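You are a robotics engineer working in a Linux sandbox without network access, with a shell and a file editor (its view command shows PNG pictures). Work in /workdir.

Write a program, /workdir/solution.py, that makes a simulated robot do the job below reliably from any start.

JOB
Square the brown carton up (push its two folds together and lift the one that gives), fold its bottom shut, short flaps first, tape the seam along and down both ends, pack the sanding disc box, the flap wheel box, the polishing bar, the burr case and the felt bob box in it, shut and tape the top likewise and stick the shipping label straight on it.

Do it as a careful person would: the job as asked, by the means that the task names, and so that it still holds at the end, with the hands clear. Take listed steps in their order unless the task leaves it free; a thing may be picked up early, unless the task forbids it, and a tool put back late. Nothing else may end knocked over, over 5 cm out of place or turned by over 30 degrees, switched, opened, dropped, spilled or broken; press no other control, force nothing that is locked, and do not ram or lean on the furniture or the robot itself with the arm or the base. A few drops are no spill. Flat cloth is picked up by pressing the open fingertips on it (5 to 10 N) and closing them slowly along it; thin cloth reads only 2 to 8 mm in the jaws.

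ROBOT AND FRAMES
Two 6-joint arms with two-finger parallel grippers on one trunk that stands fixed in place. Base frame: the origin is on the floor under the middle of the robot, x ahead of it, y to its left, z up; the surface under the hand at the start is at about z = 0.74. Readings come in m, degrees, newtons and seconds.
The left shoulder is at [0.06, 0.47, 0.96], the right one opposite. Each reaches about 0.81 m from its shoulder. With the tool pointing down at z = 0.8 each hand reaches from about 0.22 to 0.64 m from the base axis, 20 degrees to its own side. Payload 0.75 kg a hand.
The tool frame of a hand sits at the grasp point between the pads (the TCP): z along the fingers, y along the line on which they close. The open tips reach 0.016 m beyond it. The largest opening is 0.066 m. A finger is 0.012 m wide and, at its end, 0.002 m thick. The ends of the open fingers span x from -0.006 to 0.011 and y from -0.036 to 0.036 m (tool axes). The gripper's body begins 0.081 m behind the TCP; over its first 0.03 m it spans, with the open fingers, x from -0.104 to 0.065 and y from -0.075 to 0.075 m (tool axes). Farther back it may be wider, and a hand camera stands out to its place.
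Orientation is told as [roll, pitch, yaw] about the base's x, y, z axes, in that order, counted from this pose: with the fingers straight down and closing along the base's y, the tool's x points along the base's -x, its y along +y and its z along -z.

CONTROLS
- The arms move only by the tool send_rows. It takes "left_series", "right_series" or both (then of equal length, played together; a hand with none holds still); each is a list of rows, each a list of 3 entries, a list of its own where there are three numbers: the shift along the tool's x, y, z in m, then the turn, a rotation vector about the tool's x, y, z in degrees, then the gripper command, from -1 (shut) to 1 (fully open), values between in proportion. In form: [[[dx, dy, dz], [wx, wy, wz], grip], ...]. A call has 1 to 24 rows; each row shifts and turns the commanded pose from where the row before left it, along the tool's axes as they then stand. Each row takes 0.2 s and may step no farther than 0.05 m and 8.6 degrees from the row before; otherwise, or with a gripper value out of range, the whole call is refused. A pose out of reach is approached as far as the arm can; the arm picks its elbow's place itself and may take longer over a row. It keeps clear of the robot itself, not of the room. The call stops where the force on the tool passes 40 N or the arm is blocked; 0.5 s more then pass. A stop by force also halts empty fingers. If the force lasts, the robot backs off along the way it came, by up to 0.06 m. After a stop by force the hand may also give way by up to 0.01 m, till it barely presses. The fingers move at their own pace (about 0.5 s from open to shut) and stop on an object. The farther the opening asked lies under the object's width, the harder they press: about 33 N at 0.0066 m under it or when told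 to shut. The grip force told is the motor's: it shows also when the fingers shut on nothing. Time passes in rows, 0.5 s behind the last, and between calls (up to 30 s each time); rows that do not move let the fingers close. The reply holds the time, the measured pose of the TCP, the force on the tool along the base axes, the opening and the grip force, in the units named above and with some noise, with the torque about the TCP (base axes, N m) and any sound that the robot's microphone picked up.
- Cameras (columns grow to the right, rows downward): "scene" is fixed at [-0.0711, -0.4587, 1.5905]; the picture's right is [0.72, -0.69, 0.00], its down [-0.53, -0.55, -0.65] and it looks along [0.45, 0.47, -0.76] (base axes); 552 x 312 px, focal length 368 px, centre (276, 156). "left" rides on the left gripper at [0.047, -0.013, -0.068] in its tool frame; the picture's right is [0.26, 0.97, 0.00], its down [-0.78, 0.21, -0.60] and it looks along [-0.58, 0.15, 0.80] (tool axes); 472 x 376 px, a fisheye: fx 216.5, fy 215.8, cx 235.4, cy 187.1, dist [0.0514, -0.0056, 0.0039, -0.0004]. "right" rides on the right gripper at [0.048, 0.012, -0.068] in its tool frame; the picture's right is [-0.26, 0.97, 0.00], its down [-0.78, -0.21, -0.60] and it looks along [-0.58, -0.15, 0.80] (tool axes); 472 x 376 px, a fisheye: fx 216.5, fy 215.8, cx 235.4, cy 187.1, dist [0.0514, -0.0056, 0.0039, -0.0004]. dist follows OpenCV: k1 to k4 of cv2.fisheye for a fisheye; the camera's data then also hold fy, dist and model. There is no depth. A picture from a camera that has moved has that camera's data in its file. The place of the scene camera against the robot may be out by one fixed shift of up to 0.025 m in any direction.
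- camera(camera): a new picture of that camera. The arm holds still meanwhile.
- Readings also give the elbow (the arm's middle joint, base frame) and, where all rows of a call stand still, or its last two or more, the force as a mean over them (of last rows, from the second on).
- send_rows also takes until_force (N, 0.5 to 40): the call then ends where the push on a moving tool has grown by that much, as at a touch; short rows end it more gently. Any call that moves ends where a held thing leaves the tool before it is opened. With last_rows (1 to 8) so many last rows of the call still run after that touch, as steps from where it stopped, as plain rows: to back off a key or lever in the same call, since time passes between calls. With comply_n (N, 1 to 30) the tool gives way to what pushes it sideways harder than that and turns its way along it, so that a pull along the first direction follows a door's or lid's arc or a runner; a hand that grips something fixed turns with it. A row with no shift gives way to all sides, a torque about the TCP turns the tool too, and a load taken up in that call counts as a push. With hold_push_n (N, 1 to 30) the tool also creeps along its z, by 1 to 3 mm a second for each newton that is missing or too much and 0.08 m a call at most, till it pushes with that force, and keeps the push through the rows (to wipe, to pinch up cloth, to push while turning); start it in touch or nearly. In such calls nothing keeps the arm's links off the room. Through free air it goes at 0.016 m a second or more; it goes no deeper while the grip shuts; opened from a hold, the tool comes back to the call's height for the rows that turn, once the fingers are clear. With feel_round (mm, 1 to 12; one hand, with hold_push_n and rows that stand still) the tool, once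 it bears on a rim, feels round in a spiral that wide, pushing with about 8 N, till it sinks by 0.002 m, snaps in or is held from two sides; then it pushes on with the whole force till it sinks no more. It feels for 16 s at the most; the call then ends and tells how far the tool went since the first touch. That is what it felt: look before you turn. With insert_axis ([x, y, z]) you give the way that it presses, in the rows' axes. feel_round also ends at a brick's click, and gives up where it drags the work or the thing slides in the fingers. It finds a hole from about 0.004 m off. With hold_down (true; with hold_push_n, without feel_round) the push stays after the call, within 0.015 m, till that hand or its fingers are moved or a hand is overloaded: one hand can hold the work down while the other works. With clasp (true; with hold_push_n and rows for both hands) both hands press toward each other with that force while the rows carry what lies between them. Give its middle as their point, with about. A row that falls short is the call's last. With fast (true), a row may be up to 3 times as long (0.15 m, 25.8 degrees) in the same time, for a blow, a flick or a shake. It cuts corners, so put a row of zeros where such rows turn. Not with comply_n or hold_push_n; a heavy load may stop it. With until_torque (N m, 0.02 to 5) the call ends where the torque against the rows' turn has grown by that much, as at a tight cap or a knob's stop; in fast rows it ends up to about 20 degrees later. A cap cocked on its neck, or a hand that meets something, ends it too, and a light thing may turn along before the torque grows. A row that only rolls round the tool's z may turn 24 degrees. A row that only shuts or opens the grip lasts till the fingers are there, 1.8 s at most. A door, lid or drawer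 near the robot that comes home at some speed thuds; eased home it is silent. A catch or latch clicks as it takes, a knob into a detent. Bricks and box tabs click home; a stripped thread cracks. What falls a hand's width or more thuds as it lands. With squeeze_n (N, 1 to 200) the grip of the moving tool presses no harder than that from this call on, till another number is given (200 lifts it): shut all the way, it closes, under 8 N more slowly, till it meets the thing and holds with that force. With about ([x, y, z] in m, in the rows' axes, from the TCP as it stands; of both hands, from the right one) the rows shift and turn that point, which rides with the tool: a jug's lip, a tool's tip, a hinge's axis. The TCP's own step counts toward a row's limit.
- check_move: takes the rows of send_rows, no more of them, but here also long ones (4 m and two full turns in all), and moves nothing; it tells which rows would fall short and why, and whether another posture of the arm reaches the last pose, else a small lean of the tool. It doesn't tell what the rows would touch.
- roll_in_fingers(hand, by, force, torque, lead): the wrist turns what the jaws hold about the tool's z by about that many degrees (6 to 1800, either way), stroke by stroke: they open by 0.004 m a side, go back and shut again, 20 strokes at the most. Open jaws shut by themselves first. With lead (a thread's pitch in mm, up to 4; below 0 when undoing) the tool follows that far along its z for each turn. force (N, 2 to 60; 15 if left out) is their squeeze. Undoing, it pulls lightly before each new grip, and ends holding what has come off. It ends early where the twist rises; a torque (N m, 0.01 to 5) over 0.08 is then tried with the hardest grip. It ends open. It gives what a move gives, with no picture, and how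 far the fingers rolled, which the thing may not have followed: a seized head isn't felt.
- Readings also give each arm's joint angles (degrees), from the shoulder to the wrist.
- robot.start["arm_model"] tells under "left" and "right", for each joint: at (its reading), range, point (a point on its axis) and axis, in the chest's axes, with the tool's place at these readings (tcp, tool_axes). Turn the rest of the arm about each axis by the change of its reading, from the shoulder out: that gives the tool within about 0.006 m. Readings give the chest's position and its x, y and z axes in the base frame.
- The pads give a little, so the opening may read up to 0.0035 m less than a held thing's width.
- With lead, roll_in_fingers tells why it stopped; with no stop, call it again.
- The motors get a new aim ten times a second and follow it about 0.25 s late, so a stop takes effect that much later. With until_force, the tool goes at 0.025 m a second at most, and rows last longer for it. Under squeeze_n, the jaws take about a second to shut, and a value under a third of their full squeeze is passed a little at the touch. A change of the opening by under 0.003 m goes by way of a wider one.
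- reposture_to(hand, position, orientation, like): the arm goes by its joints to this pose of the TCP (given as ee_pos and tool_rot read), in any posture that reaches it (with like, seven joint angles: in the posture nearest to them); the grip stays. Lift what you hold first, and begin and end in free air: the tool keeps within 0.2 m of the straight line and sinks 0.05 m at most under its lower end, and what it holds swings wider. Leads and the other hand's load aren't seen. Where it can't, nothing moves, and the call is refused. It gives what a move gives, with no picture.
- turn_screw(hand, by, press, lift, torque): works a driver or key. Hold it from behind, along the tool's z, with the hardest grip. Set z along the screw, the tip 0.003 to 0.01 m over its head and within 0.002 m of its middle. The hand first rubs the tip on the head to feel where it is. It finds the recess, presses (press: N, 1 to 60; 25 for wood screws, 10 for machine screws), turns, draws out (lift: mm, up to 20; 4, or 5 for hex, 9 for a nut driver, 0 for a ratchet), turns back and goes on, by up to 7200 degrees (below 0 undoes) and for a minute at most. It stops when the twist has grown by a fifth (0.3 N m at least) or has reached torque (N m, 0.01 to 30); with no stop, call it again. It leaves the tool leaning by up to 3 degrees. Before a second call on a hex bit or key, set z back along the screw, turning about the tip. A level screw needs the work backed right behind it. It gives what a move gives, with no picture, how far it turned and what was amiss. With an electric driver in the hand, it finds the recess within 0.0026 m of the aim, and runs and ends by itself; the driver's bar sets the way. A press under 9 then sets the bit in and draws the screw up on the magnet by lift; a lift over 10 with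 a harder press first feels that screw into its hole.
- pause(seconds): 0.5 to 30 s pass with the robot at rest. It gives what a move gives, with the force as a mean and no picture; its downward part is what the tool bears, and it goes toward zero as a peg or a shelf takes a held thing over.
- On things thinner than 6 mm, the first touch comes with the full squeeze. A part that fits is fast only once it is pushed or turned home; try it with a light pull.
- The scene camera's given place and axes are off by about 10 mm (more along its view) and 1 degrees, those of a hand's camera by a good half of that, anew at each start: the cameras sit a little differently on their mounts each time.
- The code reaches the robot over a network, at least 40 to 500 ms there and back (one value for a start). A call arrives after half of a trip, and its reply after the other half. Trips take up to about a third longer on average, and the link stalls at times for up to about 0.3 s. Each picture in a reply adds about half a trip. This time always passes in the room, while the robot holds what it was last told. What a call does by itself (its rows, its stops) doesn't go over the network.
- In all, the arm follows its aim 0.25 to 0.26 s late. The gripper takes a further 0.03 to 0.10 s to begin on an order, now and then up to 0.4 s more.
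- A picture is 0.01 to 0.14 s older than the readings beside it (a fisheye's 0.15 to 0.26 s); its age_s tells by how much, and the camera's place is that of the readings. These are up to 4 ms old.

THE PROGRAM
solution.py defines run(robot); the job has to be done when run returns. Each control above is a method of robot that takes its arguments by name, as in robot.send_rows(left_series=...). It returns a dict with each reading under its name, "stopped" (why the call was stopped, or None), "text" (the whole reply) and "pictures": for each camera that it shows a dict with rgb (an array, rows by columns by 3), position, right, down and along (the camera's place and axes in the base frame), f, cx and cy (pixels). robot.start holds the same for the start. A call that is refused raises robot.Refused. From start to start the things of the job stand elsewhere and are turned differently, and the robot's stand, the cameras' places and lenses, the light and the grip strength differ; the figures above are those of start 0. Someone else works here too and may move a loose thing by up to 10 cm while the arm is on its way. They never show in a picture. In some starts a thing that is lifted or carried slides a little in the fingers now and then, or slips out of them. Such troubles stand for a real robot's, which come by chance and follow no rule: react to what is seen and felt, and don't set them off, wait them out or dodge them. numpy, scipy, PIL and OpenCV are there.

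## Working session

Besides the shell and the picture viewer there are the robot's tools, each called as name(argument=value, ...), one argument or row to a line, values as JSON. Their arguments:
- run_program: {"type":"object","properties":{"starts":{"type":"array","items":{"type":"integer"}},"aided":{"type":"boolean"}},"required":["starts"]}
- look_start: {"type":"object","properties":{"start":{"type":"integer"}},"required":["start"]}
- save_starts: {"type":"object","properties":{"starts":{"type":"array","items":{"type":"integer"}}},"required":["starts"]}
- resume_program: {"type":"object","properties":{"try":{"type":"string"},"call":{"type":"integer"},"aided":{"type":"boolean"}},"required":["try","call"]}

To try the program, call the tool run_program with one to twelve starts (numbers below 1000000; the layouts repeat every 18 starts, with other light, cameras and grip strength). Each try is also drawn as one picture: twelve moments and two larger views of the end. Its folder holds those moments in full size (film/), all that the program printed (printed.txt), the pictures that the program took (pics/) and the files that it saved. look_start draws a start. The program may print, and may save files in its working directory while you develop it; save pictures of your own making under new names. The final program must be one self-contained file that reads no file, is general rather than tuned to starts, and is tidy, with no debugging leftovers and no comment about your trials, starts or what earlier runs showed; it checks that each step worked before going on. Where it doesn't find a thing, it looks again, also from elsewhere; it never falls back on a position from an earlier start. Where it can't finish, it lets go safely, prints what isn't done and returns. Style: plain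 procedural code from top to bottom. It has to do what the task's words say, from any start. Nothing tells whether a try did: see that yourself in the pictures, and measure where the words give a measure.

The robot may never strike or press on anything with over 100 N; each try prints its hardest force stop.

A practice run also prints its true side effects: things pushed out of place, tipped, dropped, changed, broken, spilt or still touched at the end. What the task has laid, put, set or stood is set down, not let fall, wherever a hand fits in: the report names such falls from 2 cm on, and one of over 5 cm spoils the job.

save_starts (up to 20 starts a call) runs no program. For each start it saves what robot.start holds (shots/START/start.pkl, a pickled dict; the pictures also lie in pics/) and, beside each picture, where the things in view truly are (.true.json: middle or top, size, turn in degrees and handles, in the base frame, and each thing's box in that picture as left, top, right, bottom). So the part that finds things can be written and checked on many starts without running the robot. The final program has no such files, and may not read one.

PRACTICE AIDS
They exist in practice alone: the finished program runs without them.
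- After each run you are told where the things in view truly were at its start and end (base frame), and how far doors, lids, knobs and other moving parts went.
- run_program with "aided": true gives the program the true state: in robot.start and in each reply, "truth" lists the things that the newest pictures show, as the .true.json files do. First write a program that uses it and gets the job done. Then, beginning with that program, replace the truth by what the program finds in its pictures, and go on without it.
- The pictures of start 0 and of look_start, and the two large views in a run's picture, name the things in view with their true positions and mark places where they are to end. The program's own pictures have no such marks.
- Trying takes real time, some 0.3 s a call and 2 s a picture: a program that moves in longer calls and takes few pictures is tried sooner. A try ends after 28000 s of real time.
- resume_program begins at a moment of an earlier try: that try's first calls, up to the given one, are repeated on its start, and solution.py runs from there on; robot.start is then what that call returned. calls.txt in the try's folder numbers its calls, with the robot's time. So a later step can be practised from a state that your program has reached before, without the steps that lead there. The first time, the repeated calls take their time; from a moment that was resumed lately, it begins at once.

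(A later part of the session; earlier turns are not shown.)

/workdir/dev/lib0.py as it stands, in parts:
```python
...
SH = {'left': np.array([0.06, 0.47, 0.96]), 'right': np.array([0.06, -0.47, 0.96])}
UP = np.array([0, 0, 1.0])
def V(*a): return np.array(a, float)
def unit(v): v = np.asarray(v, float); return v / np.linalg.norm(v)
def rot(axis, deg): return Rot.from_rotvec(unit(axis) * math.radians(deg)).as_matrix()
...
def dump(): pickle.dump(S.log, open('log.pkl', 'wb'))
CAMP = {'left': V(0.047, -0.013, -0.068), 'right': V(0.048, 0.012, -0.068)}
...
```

View /workdir/view/a.png

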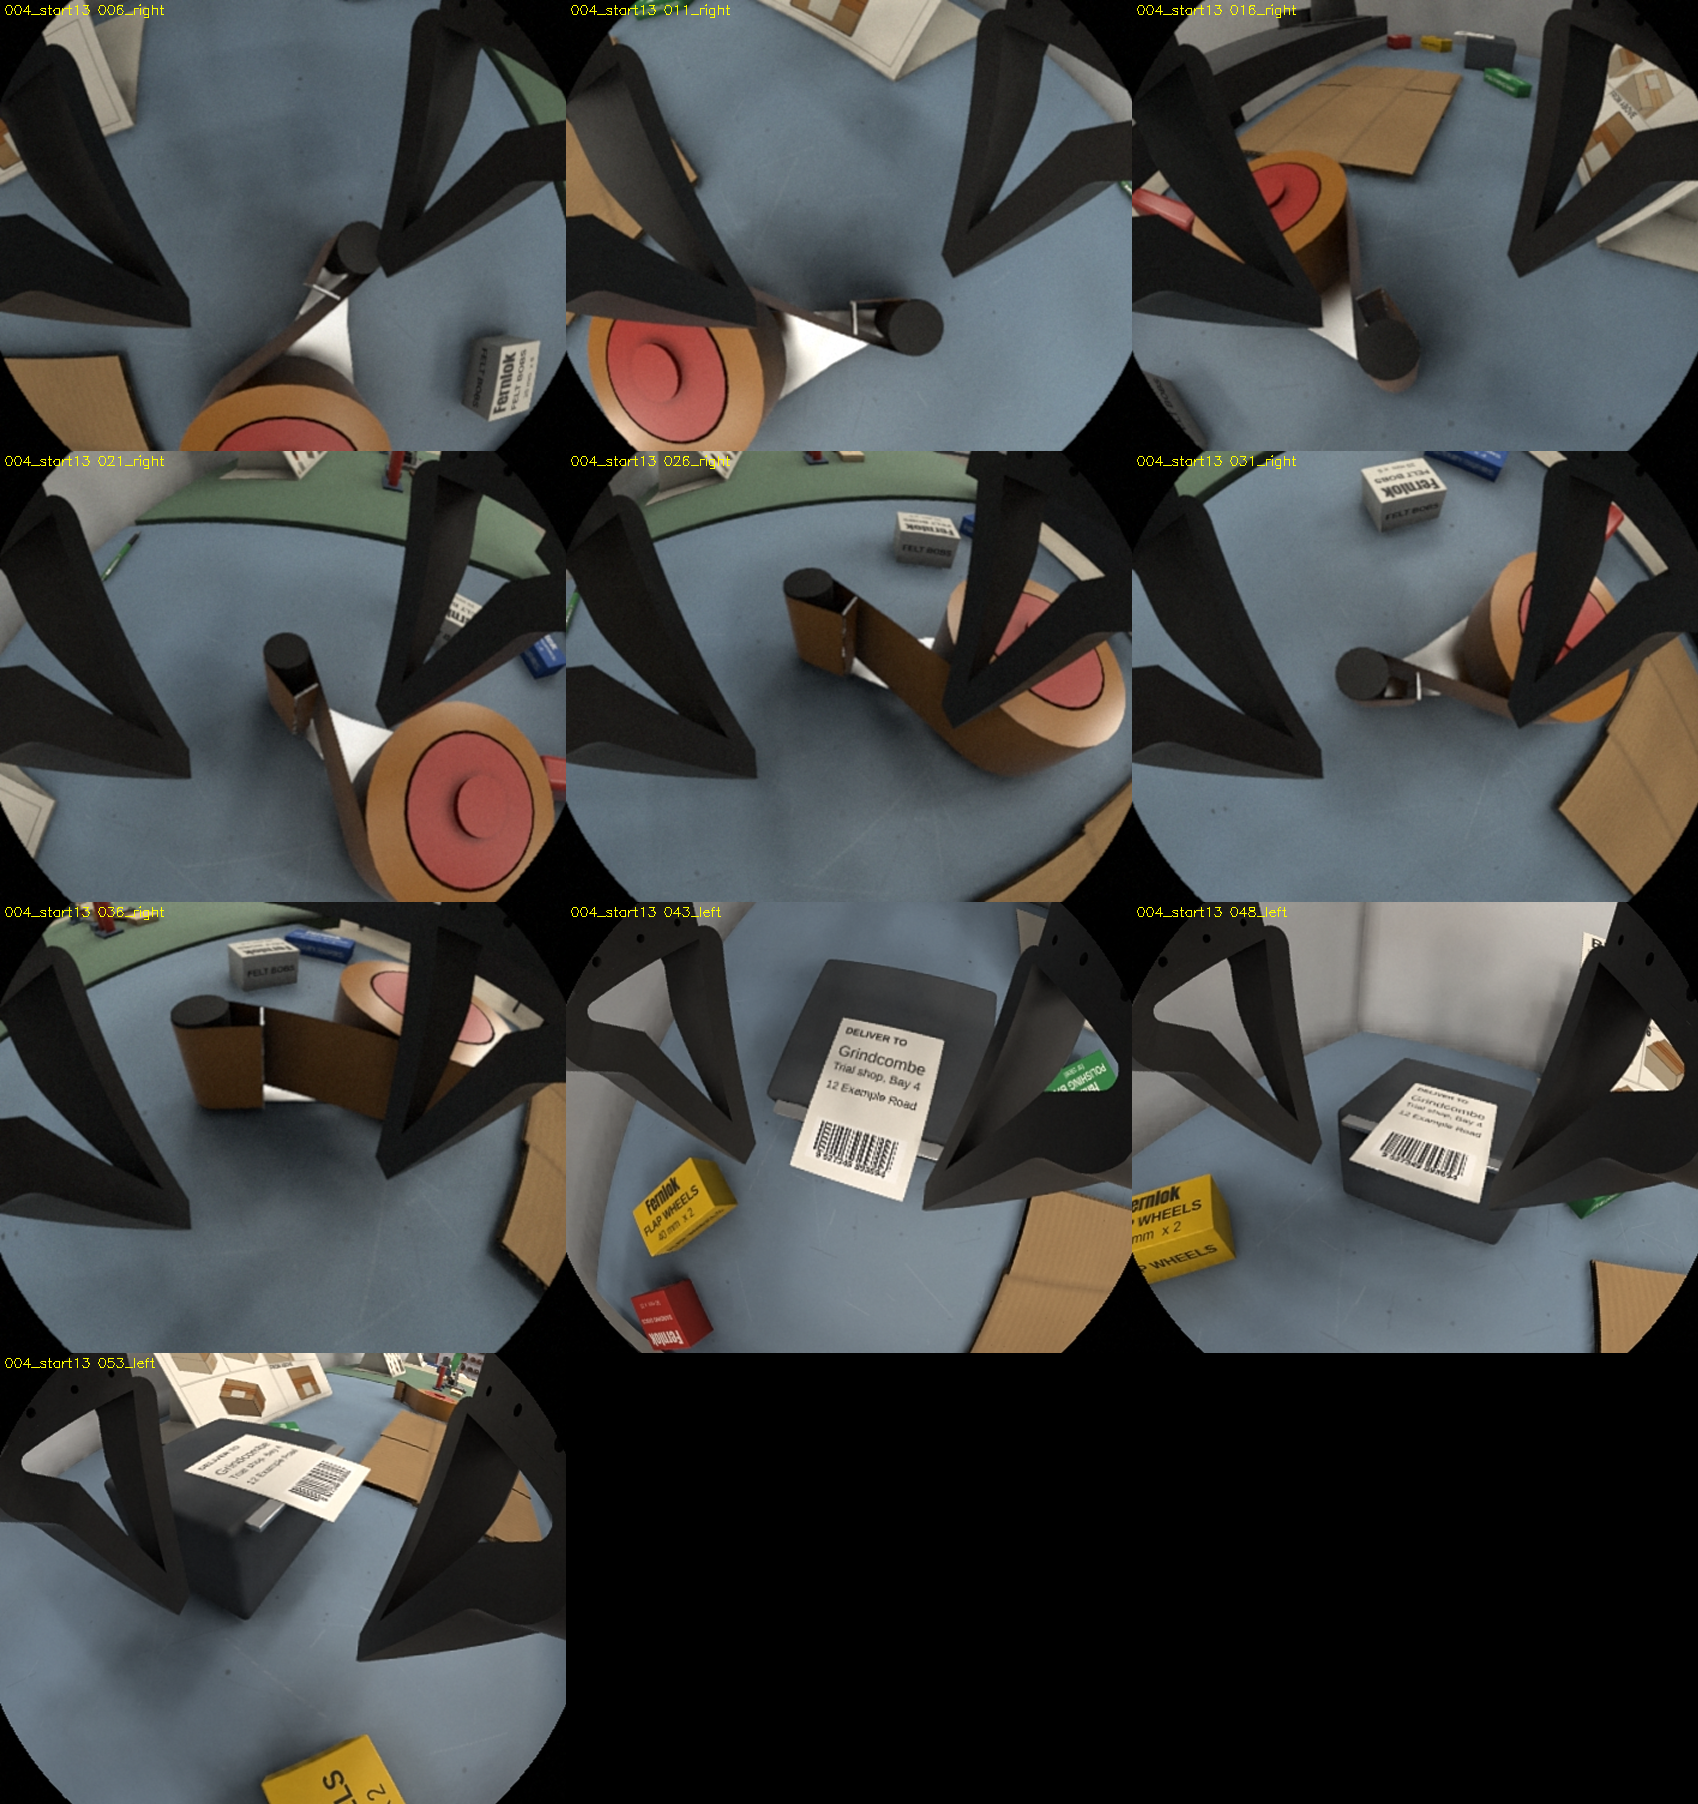

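```bash
cd /workdir; cat > dev/vis0.py <<'E'
import sys; sys.path.insert(0,'/workdir/dev')
from lib0 import *
def cam_of(pic):
    R=np.column_stack([pic['right'],pic['down'],pic['along']]); u,_,vt=np.linalg.svd(R)
    return np.array(pic['position']),u@vt
def proj(pic,P,cam=None):
    c,R=cam if cam is not None else cam_of(pic)
    X=(np.asarray(P,float)-c)@R
    if 'dist' not in pic: return np.stack([X[...,0]/X[...,2]*pic['f']+pic['cx'],X[...,1]/X[...,2]*pic['f']+pic['cy']],-1)
    r=np.hypot(X[...,0],X[...,1])+1e-12; t=np.arctan2(r,X[...,2]); k=pic['dist']
    d=t*(1+k[0]*t**2+k[1]*t**4+k[2]*t**6+k[3]*t**8)/r
    return np.stack([X[...,0]*d*pic['f']+pic['cx'],X[...,1]*d*pic['fy']+pic['cy']],-1)
def rays(pic,uv,cam=None):
    c,R=cam if cam is not None else cam_of(pic)
    uv=np.asarray(uv,float)
    x=(uv[...,0]-pic['cx'])/pic['f']; y=(uv[...,1]-pic['cy'])/pic.get('fy',pic['f'])
    if 'dist' not in pic:
        d=np.stack([x,y,np.ones_like(x)],-1); d/=np.linalg.norm(d,axis=-1,keepdims=True); return d@R.T
    td=np.hypot(x,y)+1e-12; t=td.copy(); k=pic['dist']
    for _ in range(12): t=td/(1+k[0]*t**2+k[1]*t**4+k[2]*t**6+k[3]*t**8)
    return np.stack([x/td*np.sin(t),y/td*np.sin(t),np.cos(t)],-1)@R.T
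def seg(a,b,n=30): return np.linspace(a,b,n)
E
cat > dev/a1.py <<'E'
from vis0 import *
L=pickle.load(open('/workdir/runs/004_start13/log.pkl','rb'))
ims=[]
for tag,c,r in L:
    if tag!='cal': continue
    pic=r['pictures'][c]; im=pic['rgb'][:,:,::-1].copy()
    for (y0,z0),(y1,z1),w in [((-0.11,0.751),(0.11,0.753),0.1235),((0.11,0.753),(0.26,0.748),0.12)]:
        P=[V(0.345-w,y0,z0),V(0.345+w,y0,z0),V(0.345+w,y1,z1),V(0.345-w,y1,z1)]
        for i in range(4):
            for u in proj(pic,seg(P[i],P[(i+1)%4])): cv2.circle(im,tuple(np.round(u).astype(int)),1,(0,255,0),-1)
    ims.append(im[::-1,::-1])
print(L[-1][2].keys())
ims=ims[0:24:4]+ims[24:48:4]
cv2.imwrite('/workdir/view/a.png',np.vstack([np.hstack(ims[i*3:i*3+3]) for i in range(4)]))
E
cd dev; python3 a1.py
```

```text
dict_keys(['stopped', 'text', 'taken', 'truth', 'pictures'])
```

View /workdir/view/a.png

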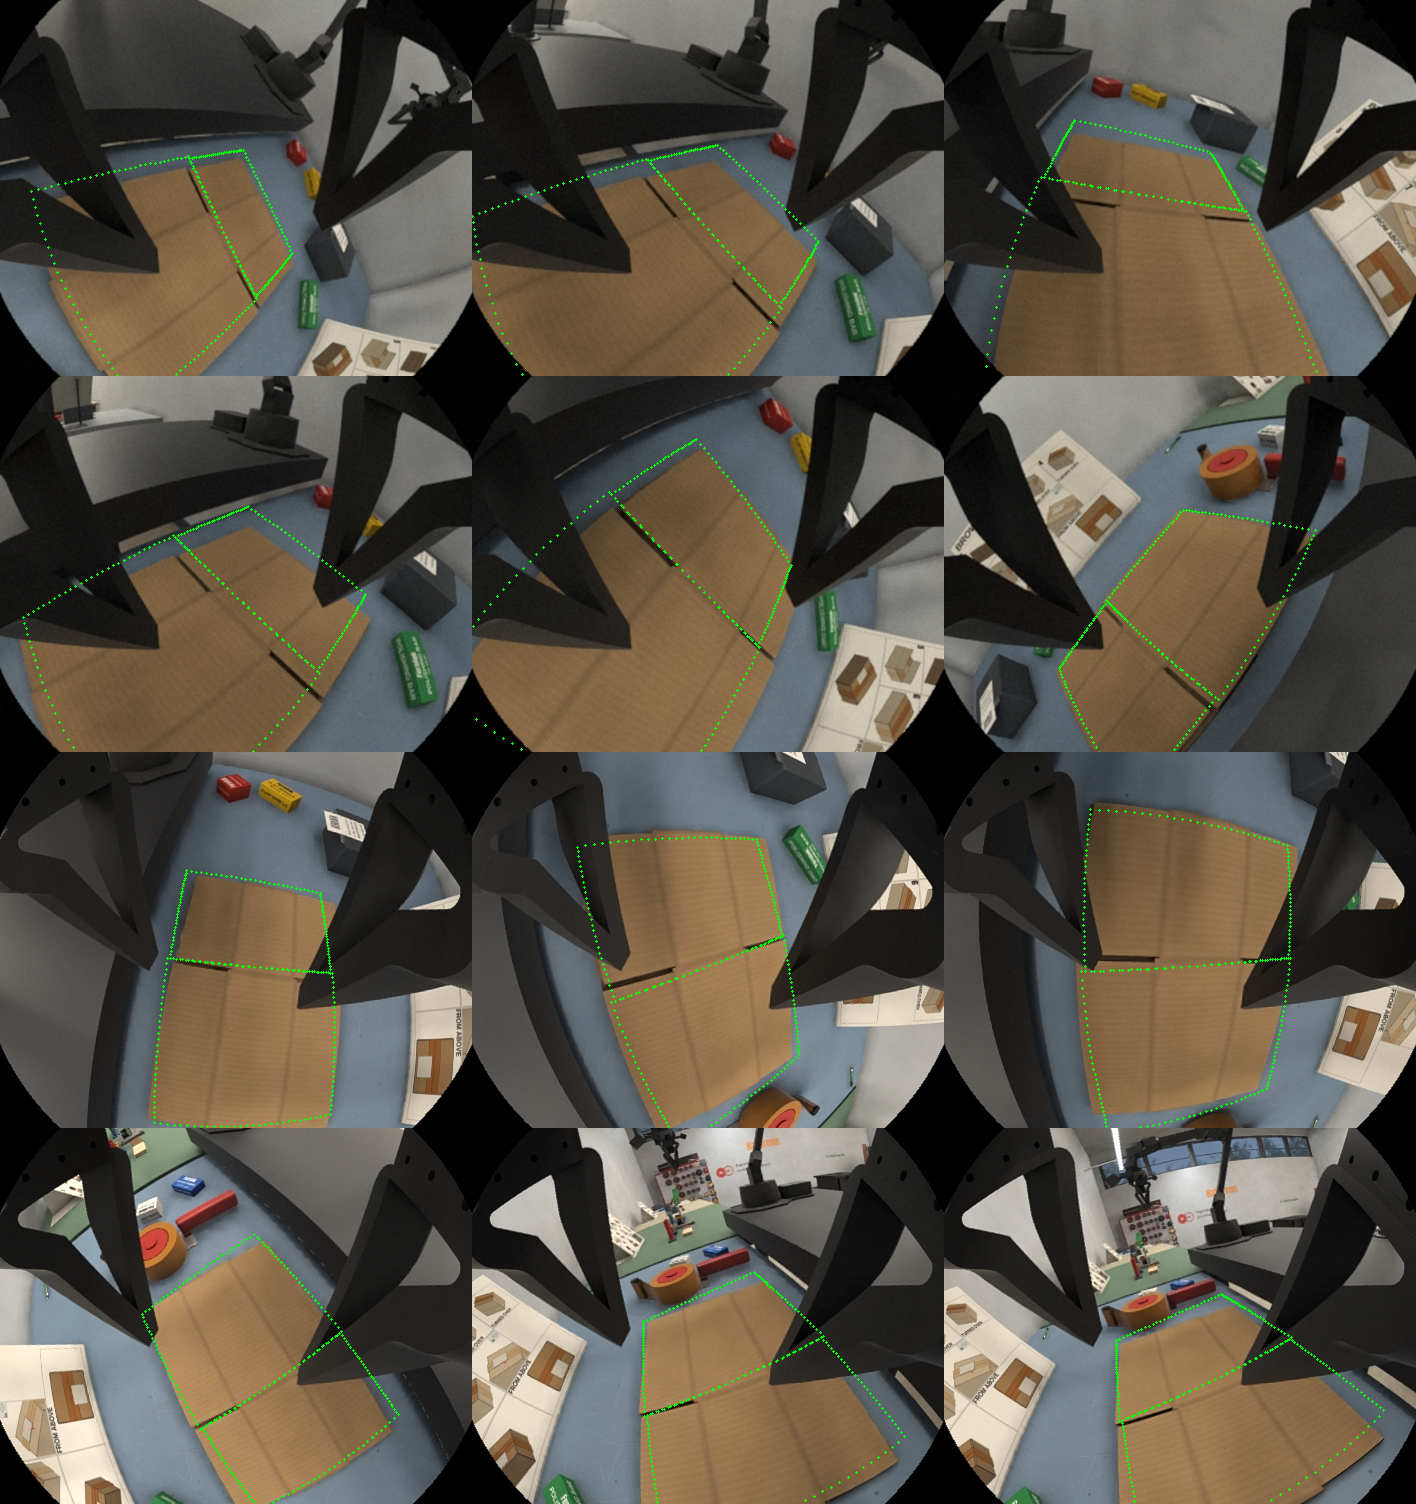

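```bash
cd /workdir; cat > dev/a2.py <<'E'
from vis0 import *
from scipy.ndimage import map_coordinates, gaussian_filter
from scipy.optimize import least_squares
import re
L=pickle.load(open('/workdir/runs/004_start13/log.pkl','rb'))
Q=[eval(l.split(' q ')[1]) for l in open('/workdir/runs/004_start13/printed.txt') if ' q ' in l]
FF=[eval(l.split(' F ')[1].split(' w ')[0]) for l in open('/workdir/runs/004_start13/printed.txt') if ' q ' in l]
st=pickle.load(open('/workdir/shots/13/start.pkl','rb'))
mount={}
for h in SH:
    p=V(*st['arm_model'][h]['tcp'])+V(*st['chest position']); R=np.array(st['arm_model'][h]['tool_axes']).T
    c,C=cam_of(st['pictures'][h]); mount[h]=(R.T@(c-p),R.T@C); print(mount[h])
def model(g):
    # g: half widths, ends
    wb,wl,yr,yl,yrf,ylf=g
    E=[]
    cx=0.345
    for s in(-1,1):
        E.append((V(cx+s*wb,-0.1,0.752),V(cx+s*wb,0.1,0.752),V(s,0,0),'e'))
        E.append((V(cx+s*wl,0.12,0.752),V(cx+s*wl,0.25,0.748),V(s,0,0),'e'))
        E.append((V(cx+s*0.055,yrf,0.752),V(cx+s*0.115,yrf,0.752),V(0,-1,0),'e'))
        E.append((V(cx+s*0.055,ylf,0.7475),V(cx+s*0.115,ylf,0.7475),V(0,1,0),'e'))
        E.append((V(cx+s*0.055,0.11,0.752),V(cx+s*0.115,0.11,0.752),V(0,1,0),'l'))
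    E.append((V(cx-0.04,yr,0.752),V(cx+0.04,yr,0.752),V(0,-1,0),'e'))
    E.append((V(cx-0.04,yl,0.7475),V(cx+0.04,yl,0.7475),V(0,1,0),'e'))
    P=[];N=[];K=[];T=[]
    for a,b,n,k in E:
        m=int(np.linalg.norm(a-b)/0.00501)
        P+=list(seg(a,b,m));N+=[n]*m;K+=[k]*m;T+=[unit(b-a)]*m
    return np.array(P),np.array(N),np.array(K),np.array(T)
def sil(P,N,K,c):
    P=P.copy(); near=(((c-P)*N).sum(1)>0)&(K=='e'); P[near,2]=0.745; return P
def apply(cam,x): return cam[0]+x[:3],Rot.from_rotvec(x[3:]).as_matrix()@cam[1]
def match(pic,cam,g,rad):
    im=pic['rgb'].astype(float); lum=im.sum(2); ch=gaussian_filter((im[...,0]-im[...,2]),0.7)
    P,N,K,T=model(g); P=sil(P,N,K,cam[0]); u=proj(pic,P,cam); t=proj(pic,P+T*1e-3,cam)-u; n=np.stack([-t[:,1],t[:,0]],1); n/=np.linalg.norm(n,axis=1,keepdims=True)
    n*=np.sign(((proj(pic,P+N*1e-3,cam)-u)*n).sum(1))[:,None]
    s=np.arange(-rad-4,rad+4.01,0.25); pts=u[:,None]+n[:,None]*s[None,:,None]
    c=map_coordinates(ch,[pts[...,1],pts[...,0]],order=1); l=map_coordinates(lum,[pts[...,1],pts[...,0]],order=1)
    k=16; mid=slice(k,-k)
    e=(c[:,k-4:-k-4]-c[:,k+4:-k+4])*((c[:,:-2*k]>25)&(c[:,2*k:]<-8))
    ln=(np.minimum(l[:,:-2*k],l[:,2*k:])-(l[:,mid]+l[:,k-4:-k-4]+l[:,k+4:-k+4])/3)*((c[:,:-2*k]>25)&(c[:,2*k:]>25))/3
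    sc=np.where((K=='e')[:,None],e,ln); j=sc.argmax(1); good=sc.max(1)>12
    return good,u+n*s[mid][j][:,None],n
g=V(0.1235,0.12,-0.11,0.26,-0.107,0.257)
res=[]
for (tag,h,r),q,F in zip(L,Q,FF):
    if tag!='cal': continue
    pic=r['pictures'][h]; cam0=cam_of(pic); x=np.zeros(6)
    for rad in [32,20,10,5,3]:
        good,m,n=match(pic,apply(cam0,x),g,rad); P,N,K,T=model(g); P=sil(P,N,K,cam0[0])
        f=lambda x: np.r_[((proj(pic,P,apply(cam0,x))-m)*n).sum(1)[good],x[:3]*20]
        o=least_squares(f,x,loss='soft_l1',f_scale=0.5); x=o.x
    res.append(dict(h=h,pic=pic,cam0=cam0,x=x,good=good,m=m,n=n,q=q,F=F))
def tot(y):
    g=y[:6]; P,N,K,T=model(g); out=[]
    for i,d in enumerate(res):
        out.append(((proj(d['pic'],sil(P,N,K,d['cam0'][0]),apply(d['cam0'],y[6+6*i:12+6*i]))-d['m'])*d['n']).sum(1)[d['good']])
    return np.concatenate(out+[[(g[3]-g[2]-0.37)*1e5]])
o=least_squares(tot,np.concatenate([g]+[d['x'] for d in res]),loss='soft_l1',f_scale=0.5,max_nfev=6,x_scale=0.01)
print(o.x[:6],np.std(o.fun))
out=[]
for i,d in enumerate(res):
    h=d['h']; c,C=apply(d['cam0'],o.x[6+6*i:12+6*i]); R=C@mount[h][1].T; p=c-R@mount[h][0]
    R0=d['cam0'][1]@mount[h][1].T; p0=d['cam0'][0]-R0@mount[h][0]
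    print(h,d['good'].sum(),'dp',np.round((p-p0)*1000,1),'rotW',np.round(Rot.from_matrix(R@R0.T).as_rotvec(degrees=True),1),'rotT',np.round(Rot.from_matrix(R0.T@R).as_rotvec(degrees=True),1),d['q'])
    out.append(dict(h=h,p0=p0,R0=R0,p=p,R=R,q=d['q'],F=d['F']))
pickle.dump(out,open('cal13.pkl','wb'))
E
cd dev; time python3 a2.py
```

```text
(array([ 0.0477, -0.0121, -0.0678]), array([[ 0.2566, -0.7762, -0.5759],
       [ 0.9665,  0.2061,  0.1528],
       [ 0.0001, -0.5959,  0.8031]]))
(array([ 0.0497,  0.0133, -0.066 ]), array([[-0.2552, -0.7765, -0.5761],
       [ 0.9669, -0.2045, -0.1527],
       [ 0.0007, -0.596 ,  0.803 ]]))
[ 0.1238  0.1213 -0.1097  0.2603 -0.1064  0.2572] 0.4071516886033899
right 170 dp [-13.    8.1  -4.8] rotW [ 1.2  1.1 -0.2] rotT [ 0.5 -1.   1.3] [65.4, 9.6, 0.0, 112.0, -41.0, 22.7, -57.6]
right 157 dp [-6.5 14.2 -1.8] rotW [2.8 2.6 1.7] rotT [-1.6 -3.8 -1. ] [64.2, 41.4, 0.0, 51.9, -10.7, 80.7, -42.2]
right 167 dp [-9.  10.   3.3] rotW [3.1 1.1 0.6] rotT [ 2.2 -2.5  0.2] [45.1, 24.9, 0.0, 84.7, 20.3, 49.3, -118.4]
right 185 dp [18.9 -2.1  2. ] rotW [ 2.6 -0.4 -1.1] rotT [-2.4 -1.1  1.1] [62.3, 16.0, 0.0, 113.0, 23.2, 19.9, 41.6]
right 131 dp [-11.6   8.6   3.7] rotW [2.9 1.6 0.7] rotT [ 1.8 -2.8  0.3] [55.4, 34.1, 0.0, 76.2, 7.9, 47.4, -100.9]
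right 161 dp [-11.6   9.3  -9.4] rotW [1.6 3.4 1.7] rotT [-0.8 -3.9 -1. ] [73.6, 42.0, 0.0, 47.6, -26.8, 85.8, -59.1]
right 131 dp [-6.6 11.9 10.5] rotW [3.5 0.6 0.5] rotT [ 1.6 -3.2 -0.4] [47.2, 38.6, 0.0, 72.1, 25.3, 55.4, -94.9]
right 154 dp [12.  -5.4 -2.8] rotW [3.7 0.4 0.2] rotT [-3.   2.  -0.8] [53.5, 41.8, 0.0, 64.7, 25.5, 64.4, 69.6]
right 143 dp [-0.5 13.8  1. ] rotW [2.  2.1 0.3] rotT [-1.8 -2.1  1. ] [68.7, 31.2, 0.0, 89.0, -26.3, 43.0, -11.2]
right 132 dp [-11.9   6.2  -0.9] rotW [1.8 1.6 0.2] rotT [ 1.1 -1.9  1.1] [63.4, 31.1, 0.0, 89.3, -15.6, 29.8, -84.1]
right 122 dp [ -7.7   8.7 -13.2] rotW [0.8 3.3 0.6] rotT [-1.8 -3.  -0.2] [80.0, 51.1, 0.0, 55.7, -44.1, 74.8, -37.7]
right 162 dp [-13.8   4.9   0.9] rotW [2.7 1.3 0.6] rotT [ 2.5 -1.8  0.3] [53.3, 31.9, 0.0, 76.7, 9.2, 49.1, -121.5]
right 138 dp [-14.5   9.    1.6] rotW [3.3 2.3 1.8] rotT [ 1.7 -3.9 -1.2] [56.4, 51.7, 0.0, 40.0, 3.3, 78.7, -95.0]
right 140 dp [ 4.8 16.   3.9] rotW [4.2 1.2 0.6] rotT [-2.6 -3.4 -1. ] [51.0, 37.4, 0.0, 67.1, 14.6, 72.2, -25.0]
right 145 dp [ -6.    9.3 -13.1] rotW [0.7 3.6 0.6] rotT [-2.3 -2.9 -0.3] [81.7, 46.1, 0.0, 57.1, -42.8, 79.9, -34.0]
right 191 dp [18.   0.4 -1.1] rotW [ 3.3 -1.  -1.2] rotT [-3.5 -1.  -0.2] [46.9, 19.9, 0.0, 103.6, 47.7, 45.6, 19.6]
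right 120 dp [ -8.6   8.5 -13.2] rotW [0.7 3.1 0.2] rotT [-1.8 -2.7  0.3] [79.9, 46.7, 0.0, 63.8, -46.4, 68.6, -37.3]
right 169 dp [11.3  9.9  4.6] rotW [ 2.7  0.3 -0.2] rotT [-1.9 -1.8  0.7] [63.1, 8.3, 0.0, 112.9, 1.4, 34.1, 16.5]
right 153 dp [-13.3   7.4   5.7] rotW [3.8 1.3 1.3] rotT [ 2.8 -3.  -1. ] [46.6, 42.0, 0.0, 56.5, 19.5, 68.6, -116.7]
right 147 dp [ 5.9 10.1  1.4] rotW [1.8 2.3 0.7] rotT [-3.  -0.4  0.3] [75.8, 27.7, 0.0, 85.7, -27.0, 57.8, 29.4]
right 155 dp [  8.7 -12.8  -0.7] rotW [1.  1.7 0.3] rotT [0.2 1.9 0.6] [82.0, 30.3, 0.0, 81.2, -28.6, 52.9, 130.6]
right 178 dp [11.9 -8.4 -6.7] rotW [ 2.9 -0.9 -1.2] rotT [-2.9  1.5 -0.1] [48.1, 26.5, 0.0, 93.7, 51.7, 44.3, 65.4]
right 146 dp [-1.9 14.4 -2.3] rotW [2.4 2.7 0.8] rotT [-2.5 -2.7  0. ] [68.7, 38.7, 0.0, 68.2, -18.5, 66.5, -19.4]
right 132 dp [ 4.  10.2 -2.2] rotW [1.  3.1 0.7] rotT [-3.3 -0.3 -0.1] [80.4, 42.2, 0.0, 70.3, -39.4, 68.9, 22.6]
left 157 dp [7.5 8.1 1. ] rotW [-0.6  3.4  4.5] rotT [-2.   0.1 -5.2] [62.8, 10.0, 0.0, 99.1, -3.4, 51.7, 140.9]
left 143 dp [11.1  4.3  1.3] rotW [-0.8  3.2  5. ] rotT [-1.4 -0.  -5.8] [61.8, 11.5, 0.0, 122.6, -15.9, 18.2, 123.0]
left 176 dp [8.7 1.1 3.5] rotW [-0.1  0.9  4.4] rotT [-1.3  1.5 -4. ] [75.8, 28.8, 0.0, 75.0, -15.3, 84.6, 91.3]
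left 186 dp [11.  -2.4  2.6] rotW [-0.6  4.2  2.8] rotT [ 0.3  1.8 -4.8] [29.2, -4.3, 0.0, 128.7, 50.0, 51.7, 23.6]
left 176 dp [12.6 -3.   5.3] rotW [-3.2  4.1  3.1] rotT [ 0.7  1.8 -5.7] [52.0, -1.9, 0.0, 144.1, 119.8, 13.4, -15.3]
left 159 dp [ 2.2 -9.2  6.5] rotW [-0.3  3.1  4. ] rotT [ 1.4 -0.6 -4.8] [28.8, 17.0, 0.0, 111.0, 36.0, 54.0, -57.8]
left 155 dp [8.1 9.8 4. ] rotW [-1.3  1.4  4.7] rotT [-1.7 -0.1 -4.8] [79.6, 26.5, 0.0, 86.5, -27.8, 66.3, 155.7]
left 194 dp [ 8.1 -8.9  7.6] rotW [-0.4  3.5  3.3] rotT [ 1.4 -0.1 -4.6] [17.7, 7.2, 0.0, 127.9, 52.4, 56.9, -44.7]
left 162 dp [12.1 -1.4  3.7] rotW [-3.4  3.9  3. ] rotT [ 0.3  2.  -5.6] [49.4, 3.7, 0.0, 142.3, 127.0, 17.7, -5.3]
left 161 dp [ 8.9 -1.8  2.3] rotW [-0.1  3.3  4.1] rotT [-0.1  1.7 -5. ] [46.0, 9.3, 0.0, 111.8, 23.1, 48.6, 47.3]
left 132 dp [14.1  0.8  5.5] rotW [-1.4  1.5  5.6] rotT [-1.3  1.4 -5.6] [76.1, 20.7, 0.0, 105.9, -31.1, 52.5, 104.8]
left 163 dp [ 0.8  0.2 -2.4] rotW [-2.5  2.2  4.8] rotT [ 0.9 -0.3 -5.8] [61.7, -1.6, 0.0, 127.1, -38.2, 33.0, -41.3]
left 170 dp [-3.7  1.5 -1.8] rotW [-1.9  1.1  4.6] rotT [ 1.2 -1.5 -4.8] [63.8, 21.9, 0.0, 78.2, -22.8, 80.2, -68.4]
left 180 dp [ 9.9 -6.2  4.8] rotW [-0.2  3.7  3.1] rotT [ 1.2  1.  -4.6] [24.1, 10.8, 0.0, 122.6, 52.5, 56.9, -10.2]
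left 150 dp [-0.3 -1.  -1.3] rotW [-2.1  1.3  4.8] rotT [ 1.7 -0.4 -5.1] [68.1, 14.1, 0.0, 100.4, -30.0, 63.2, -30.8]
left 129 dp [-4.1  2.9 -1.8] rotW [-1.8  2.4  4.9] rotT [ 0.4 -1.5 -5.5] [56.7, 19.7, 0.0, 104.2, -15.2, 39.5, -92.4]
left 159 dp [-3.7 -3.9  0.9] rotW [-1.7  3.1  4.3] rotT [ 1.  -1.2 -5.4] [41.4, 0.1, 0.0, 122.7, 8.9, 33.4, -87.5]
left 147 dp [-3.9  2.4 -3.4] rotW [-2.   3.5  4.5] rotT [ 0.2 -1.4 -5.9] [50.6, 9.9, 0.0, 119.3, -3.3, 21.3, -112.1]
left 171 dp [14.6  3.8  5.3] rotW [-3.1  2.5  4.9] rotT [ 0.9 -0.8 -6.2] [80.0, -4.0, 0.0, 146.5, -102.0, 22.2, -133.4]
left 196 dp [13.3  8.5  4. ] rotW [-3.2  2.1  4. ] rotT [ 0.1 -0.6 -5.5] [92.5, 7.0, 0.0, 134.3, -82.2, 41.3, -131.9]
left 157 dp [-5.4 -5.1  3.4] rotW [-2.   3.4  3.7] rotT [-0.  -1.7 -5.2] [27.6, 3.5, 0.0, 123.5, 38.6, 36.9, -126.9]
left 172 dp [ 5.9 -9.3  6.5] rotW [-1.   3.3  3.7] rotT [ 1.5 -0.1 -4.8] [27.9, 3.5, 0.0, 129.1, 47.1, 44.3, -43.1]
left 183 dp [12.2 -5.8  6.3] rotW [-2.   4.4  2.8] rotT [ 1.1  2.  -5.1] [48.4, -3.4, 0.0, 143.4, 67.1, 15.2, -10.7]
left 183 dp [10.  -0.3  2.7] rotW [-0.3  2.6  4.4] rotT [-0.1  1.9 -4.7] [60.1, 7.6, 0.0, 105.9, -0.1, 57.2, 61.1]
real	0m14.695s
user	0m15.965s
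sys	0m0.490s
```

```bash
cd /workdir; cat > dev/a3.py <<'E'
from vis0 import *
D=pickle.load(open('cal13.pkl','rb'))
def skew(v): return np.array([[0,-v[2],v[1]],[v[2],0,-v[0]],[-v[1],v[0],0]])
def chain(h,q):
    s=-1 if h=='left' else 1
    q=[q[0],q[1],q[3],q[4],q[5],q[6]]
    A=rot(UP,s*q[0]); y=A[:,1]; e=SH[h]+A@rot([0,1,0],q[1]+11.23)@UP*0.3059; F=A@rot([0,1,0],q[1]+q[2]); w=e+F[:,2]*0.3
    G=F@rot(UP,s*q[3]); H=G@rot([0,1,0],q[4]); R=H@rot(UP,s*q[5])
    return [(SH[h],UP),(SH[h],y),(e,y),(w,F[:,2]),(w,G[:,1]),(w,H[:,2])],w+R[:,2]*0.1997,R,e,w
for h in SH:
    DD=[d for d in D if d['h']==h]
    def cols(d):
        J,p,R,e,w=chain(h,d['q']); C={}
        Jc=np.array([np.r_[np.cross(a,p-o),a] for o,a in J]).T
        C['joint']=Jc
        C['jrot']=Jc*V(0,0,0,1,1,1)[:,None]
        C['mount']=np.block([[R,-skew(p-(p+R@CAMP[h]))@R],[np.zeros((3,3)),R]])
        C['base']=np.eye(6)[:,:3]
        C['baser']=np.vstack([-skew(p-SH[h]),np.eye(3)])[:,:2]
        masses=[((SH[h]+e)/2,0.8,1),((e+w)/2,0.7,2),(w+R[:,2]*0.08,0.8,5)]
        tau=np.array([sum(np.dot(np.cross(c-o,V(0,0,-9.8*m)),a) for c,m,k in masses if k>=i) for i,(o,a) in enumerate(J)])
        C['sag']=(Jc*tau)[:,1:5]
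        C['play']=(Jc*np.tanh(tau/0.05))[:,3:5]
        return C,p
    print(h,'fk err',np.round([np.linalg.norm(cols(d)[1]-d['p0'])*1000 for d in DD],1))
    for use in [['mount'],['joint','mount'],['jrot','mount'],['joint','mount','base'],['joint','mount','sag'],['joint','mount','play'],['joint','mount','base','sag'],['joint','mount','base','play'],['joint','mount','base','sag','play'],['joint','mount','base','baser','sag','play']]:
        A=np.vstack([np.hstack([cols(d)[0][k] for k in use]) for d in DD]); b=np.concatenate([np.r_[d['p']-d['p0'],Rot.from_matrix(d['R']@d['R0'].T).as_rotvec()] for d in DD])
        W=np.tile([1,1,1,.2,.2,.2],len(DD))
        x=np.linalg.lstsq(A*W[:,None],b*W,rcond=None)[0]; r=(b-A@x).reshape(-1,6)
        print(use,'rms mm',np.round(r[:,:3].std(0)*1000,2),'deg',np.round(np.degrees(r[:,3:].std(0)),2))
        i=0
        for k in use:
            n=cols(DD[0])[0][k].shape[1]; v=x[i:i+n]; i+=n
            print('     ',k,np.round(v*1000,1) if k=='base' else (np.round(np.r_[v[:3]*1000,np.degrees(v[3:])],2) if k=='mount' else np.round(np.degrees(v),2)),end='')
        print()
E
cd dev; python3 a3.py
```

```text
left fk err [1.  0.6 1.  1.5 1.  0.5 0.9 1.2 1.1 1.2 0.9 2.  1.4 0.7 1.  1.2 1.5 0.9 1.  1.1 1.4 0.7 1.4 0.7]
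['mount'] rms mm [2.34 3.08 1.23] deg [0.91 0.67 0.63]
      mount [-9.52 -9.18 -0.35  0.27  0.2  -5.19]
['joint', 'mount'] rms mm [1.44 0.69 0.88] deg [0.28 0.29 0.23]
      joint [ 0.69  0.03 -0.74 -1.39  1.49 -1.86]      mount [-8.09 -4.6   1.51 -0.33  0.19 -1.84]
['jrot', 'mount'] rms mm [2.34 3.08 1.23] deg [0.16 0.21 0.24]
      jrot [-0.7  -0.27 -0.27 -1.73  1.42 -2.33]      mount [-8.56 -7.45 -0.01 -0.27 -0.05 -2.3 ]
['joint', 'mount', 'base'] rms mm [1.61 0.88 0.8 ] deg [0.15 0.27 0.23]
      joint [-0.34 -0.4  -0.11 -1.32  1.37 -2.31]      mount [-6.93 -5.43  0.98 -0.22 -0.01 -2.29]      base [ 8.6  1.8 -0.3]
['joint', 'mount', 'sag'] rms mm [1.46 0.69 0.82] deg [0.3  0.29 0.24]
      joint [ 0.71  0.34 -0.38 -1.43  1.58 -1.83]      mount [-8.04 -4.67  1.63 -0.33  0.19 -1.81]      sag [-0.06 -0.15  0.21  0.17]
['joint', 'mount', 'play'] rms mm [1.47 0.69 0.86] deg [0.27 0.29 0.23]
      joint [ 0.69  0.02 -0.74 -1.38  1.5  -1.86]      mount [-8.1  -4.6   1.6  -0.32  0.19 -1.84]      play [0.04 0.02]
['joint', 'mount', 'base', 'sag'] rms mm [1.64 0.86 0.74] deg [0.17 0.22 0.23]
      joint [-0.37 -0.57  0.02 -1.31  1.38 -2.33]      mount [-6.89 -5.39  1.36 -0.18 -0.   -2.32]      base [ 9.1  1.5 -0.1]      sag [ 0.01 -0.02  0.72  0.4 ]
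['joint', 'mount', 'base', 'play'] rms mm [1.65 0.83 0.76] deg [0.18 0.22 0.22]
      joint [-0.36 -0.44 -0.07 -1.3   1.36 -2.33]      mount [-6.94 -5.4   1.54 -0.18 -0.01 -2.31]      base [8.8 1.7 0.3]      play [0.15 0.07]
['joint', 'mount', 'base', 'sag', 'play'] rms mm [1.64 0.86 0.74] deg [0.18 0.22 0.22]
      joint [-0.37 -0.56  0.04 -1.3   1.37 -2.34]      mount [-6.91 -5.4   1.47 -0.18 -0.   -2.32]      base [9.  1.6 0.1]      sag [ 0.01 -0.03  0.33  0.22]      play [0.09 0.04]
['joint', 'mount', 'base', 'baser', 'sag', 'play'] rms mm [1.18 0.6  0.6 ] deg [0.14 0.2  0.22]
      joint [ 0.15 -0.58 -0.14 -1.03  1.35 -2.07]      mount [-7.46 -5.01  1.88 -0.3  -0.07 -2.05]      base [5.4 0.7 0.9]      baser [-0.35  0.64]      sag [ 0.05 -0.05 -0.06  0.26]      play [0.11 0.03]
right fk err [0.8 1.4 0.5 0.4 1.3 1.3 2.  0.5 1.2 1.6 0.9 2.2 1.  1.  1.  0.4 0.6 0.1 1.4 0.8 0.4 0.6 1.1 0.9]
['mount'] rms mm [2.07 1.99 3.14] deg [1.36 1.2  0.68]
      mount [-13.03  -1.12   1.85  -0.87  -1.82  -0.  ]
['joint', 'mount'] rms mm [1.27 1.35 1.03] deg [0.22 0.25 0.44]
      joint [-0.73 -1.02  1.13  3.14 -1.29 -1.13]      mount [-13.79  -2.21   4.39  -0.13  -0.65  -1.13]
['jrot', 'mount'] rms mm [2.07 1.99 3.14] deg [0.11 0.21 0.09]
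      jrot [-0.57 -0.65 -0.65  3.31 -0.24 -1.16]      mount [-14.23  -1.31   0.97  -0.21  -0.6   -1.16]
['joint', 'mount', 'base'] rms mm [0.85 0.77 1.03] deg [0.14 0.21 0.09]
      joint [-0.65 -0.56 -0.67  3.13 -0.32 -1.15]      mount [-14.24  -3.63   2.58  -0.26  -0.65  -1.15]      base [-2.1 -5.5 -7.7]
['joint', 'mount', 'sag'] rms mm [1.07 1.14 0.95] deg [0.29 0.34 0.37]
      joint [-0.72 -0.79 -1.22  3.12 -1.2  -1.13]      mount [-13.81  -2.48   4.84  -0.07  -0.63  -1.13]      sag [-0.05  0.74  0.91 -0.9 ]
['joint', 'mount', 'play'] rms mm [1.22 1.3  1.  ] deg [0.27 0.32 0.37]
      joint [-0.73 -1.1   1.15  3.12 -1.19 -1.12]      mount [-13.9   -2.23   4.98  -0.1   -0.67  -1.13]      play [ 0.17 -0.06]
['joint', 'mount', 'base', 'sag'] rms mm [0.86 0.74 0.97] deg [0.13 0.19 0.09]
      joint [-0.68 -0.   -1.8   3.17 -0.3  -1.17]      mount [-14.19  -3.79   1.98  -0.28  -0.66  -1.17]      base [-2.4 -5.8 -7.5]      sag [-0.05  0.31 -0.42 -0.55]
['joint', 'mount', 'base', 'play'] rms mm [0.86 0.77 1.03] deg [0.13 0.2  0.09]
      joint [-0.66 -0.52 -0.71  3.13 -0.31 -1.15]      mount [-14.2   -3.66   2.18  -0.28  -0.66  -1.15]      base [-2.1 -5.6 -8. ]      play [-0.08 -0.02]
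['joint', 'mount', 'base', 'sag', 'play'] rms mm [0.86 0.72 0.97] deg [0.13 0.19 0.1 ]
      joint [-0.68  0.   -1.69  3.17 -0.31 -1.17]      mount [-14.18  -3.77   1.98  -0.28  -0.66  -1.17]      base [-2.5 -5.8 -7.6]      sag [-0.05  0.28 -0.33 -0.8 ]      play [-0.02  0.05]
['joint', 'mount', 'base', 'baser', 'sag', 'play'] rms mm [0.75 0.71 0.69] deg [0.1  0.2  0.11]
      joint [-0.9   1.51 -1.05  2.9  -0.58 -1.27]      mount [-14.46  -3.7    3.53  -0.23  -0.53  -1.27]      base [-4.6 -5.3 -5.2]      baser [ 1.53 -0.33]      sag [-0.05  0.11  1.02 -0.34]      play [-0.04  0.06]
```

```bash
cd /workdir/dev; python3 - <<'E'
s=open('a3.py').read()
s=s.replace("        C['mount']=","        C['jpos']=(Jc*V(1,1,1,0,0,0)[:,None])[:,:5]\n        C['mount']=")
s=s.replace("        C['play']=","        C['sagr']=C['sag']*V(0,0,0,1,1,1)[:,None];C['sagp']=C['sag']*V(1,1,1,0,0,0)[:,None]\n        C['play']=")
i=s.index("for use in ");j=s.index(":\n",i)
s=s[:i]+"for use in [['jrot','jpos','mount'],['jrot','jpos','mount','base'],['jrot','jpos','mount','sagr','sagp'],['jrot','jpos','mount','sag'],['jrot','base','mount']]"+s[j:]
open('a3.py','w').write(s)
E
python3 a3.py; cd ..; python3 - <<'E'
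import pickle,cv2,numpy as np
ims=[]
for s in range(12):
    st=pickle.load(open(f'/workdir/shots/{s}/start.pkl','rb'))
    ims.append(st['pictures']['right']['rgb'][::-1,::-1,::-1])
cv2.imwrite('/workdir/view/a.png',cv2.resize(np.vstack([np.hstack(ims[i*4:i*4+4]) for i in range(3)]),None,fx=.8,fy=.8,interpolation=cv2.INTER_AREA))
E
```

```text
left fk err [1.  0.6 1.  1.5 1.  0.5 0.9 1.2 1.1 1.2 0.9 2.  1.4 0.7 1.  1.2 1.5 0.9 1.  1.1 1.4 0.7 1.4 0.7]
['jrot', 'jpos', 'mount'] rms mm [1.17 0.79 0.53] deg [0.16 0.21 0.24]
      jrot [-0.7  -0.27 -0.27 -1.73  1.42 -2.33]      jpos [ 0.67 -0.36 -0.49 -0.95  1.19]      mount [-8.04 -5.18  3.24 -0.27 -0.05 -2.31]
['jrot', 'jpos', 'mount', 'base'] rms mm [1.03 0.64 0.5 ] deg [0.16 0.21 0.24]
      jrot [-0.7  -0.27 -0.27 -1.73  1.42 -2.33]      jpos [-0.44 -0.11 -0.36 -0.45  1.13]      mount [-7.7  -5.96  3.24 -0.27 -0.05 -2.3 ]      base [6.6 3.5 2.3]
['jrot', 'jpos', 'mount', 'sagr', 'sagp'] rms mm [1.15 0.79 0.55] deg [0.12 0.18 0.24]
      jrot [-0.75 -0.6  -0.6  -1.7   1.37 -2.37]      jpos [ 0.67 -0.38 -0.37 -0.94  1.21]      mount [-8.06 -5.16  3.04 -0.24 -0.05 -2.35]      sagr [0.03 0.19 0.72 0.26]      sagp [ 0.01 -0.05 -0.36 -0.02]
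['jrot', 'jpos', 'mount', 'sag'] rms mm [1.16 0.83 0.54] deg [0.13 0.19 0.23]
      jrot [-0.73 -0.31 -0.31 -1.72  1.43 -2.35]      jpos [ 0.67 -0.68 -0.33 -0.93  1.15]      mount [-8.08 -5.16  3.94 -0.25 -0.05 -2.33]      sag [ 0.03 -0.04  0.52  0.37]
['jrot', 'base', 'mount'] rms mm [1.54 1.52 1.02] deg [0.16 0.21 0.24]
      jrot [-0.7  -0.27 -0.27 -1.73  1.42 -2.33]      base [1.8 3.3 9.8]      mount [-8.41 -6.25  8.98 -0.27 -0.05 -2.3 ]
right fk err [0.8 1.4 0.5 0.4 1.3 1.3 2.  0.5 1.2 1.6 0.9 2.2 1.  1.  1.  0.4 0.6 0.1 1.4 0.8 0.4 0.6 1.1 0.9]
['jrot', 'jpos', 'mount'] rms mm [0.98 1.05 0.87] deg [0.11 0.21 0.09]
      jrot [-0.57 -0.65 -0.65  3.31 -0.24 -1.16]      jpos [-0.64  0.08  0.03  2.64 -0.15]      mount [-13.95  -2.95  -0.3   -0.21  -0.6   -1.16]
['jrot', 'jpos', 'mount', 'base'] rms mm [0.72 0.64 0.8 ] deg [0.11 0.21 0.09]
      jrot [-0.57 -0.65 -0.65  3.31 -0.24 -1.16]      jpos [-0.34 -0.5  -0.41  2.48 -0.79]      mount [-14.34  -2.98   3.95  -0.21  -0.6   -1.16]      base [-0.9 -6.8 -4.8]
['jrot', 'jpos', 'mount', 'sagr', 'sagp'] rms mm [0.82 0.86 0.64] deg [0.11 0.19 0.08]
      jrot [-0.6  -0.84 -0.84  3.33 -0.23 -1.18]      jpos [-0.63  0.11 -1.31  2.57 -0.21]      mount [-14.1   -3.01   1.47  -0.23  -0.61  -1.18]      sagr [-0.04  0.2  -0.43 -0.15]      sagp [-0.06  0.52  1.44 -1.88]
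['jrot', 'jpos', 'mount', 'sag'] rms mm [0.81 0.87 0.84] deg [0.15 0.2  0.1 ]
      jrot [-0.52 -1.05 -1.05  3.29 -0.12 -1.14]      jpos [-0.65  0.64 -1.28  2.7  -0.06]      mount [-13.93  -3.06  -0.98  -0.24  -0.63  -1.14]      sag [-0.06  0.4  -0.16 -1.45]
['jrot', 'base', 'mount'] rms mm [1.96 2.13 3.09] deg [0.11 0.21 0.09]
      jrot [-0.57 -0.65 -0.65  3.31 -0.24 -1.16]      base [ 0.6 -0.3 -1. ]      mount [-14.42  -1.28   0.07  -0.21  -0.6   -1.16]
```

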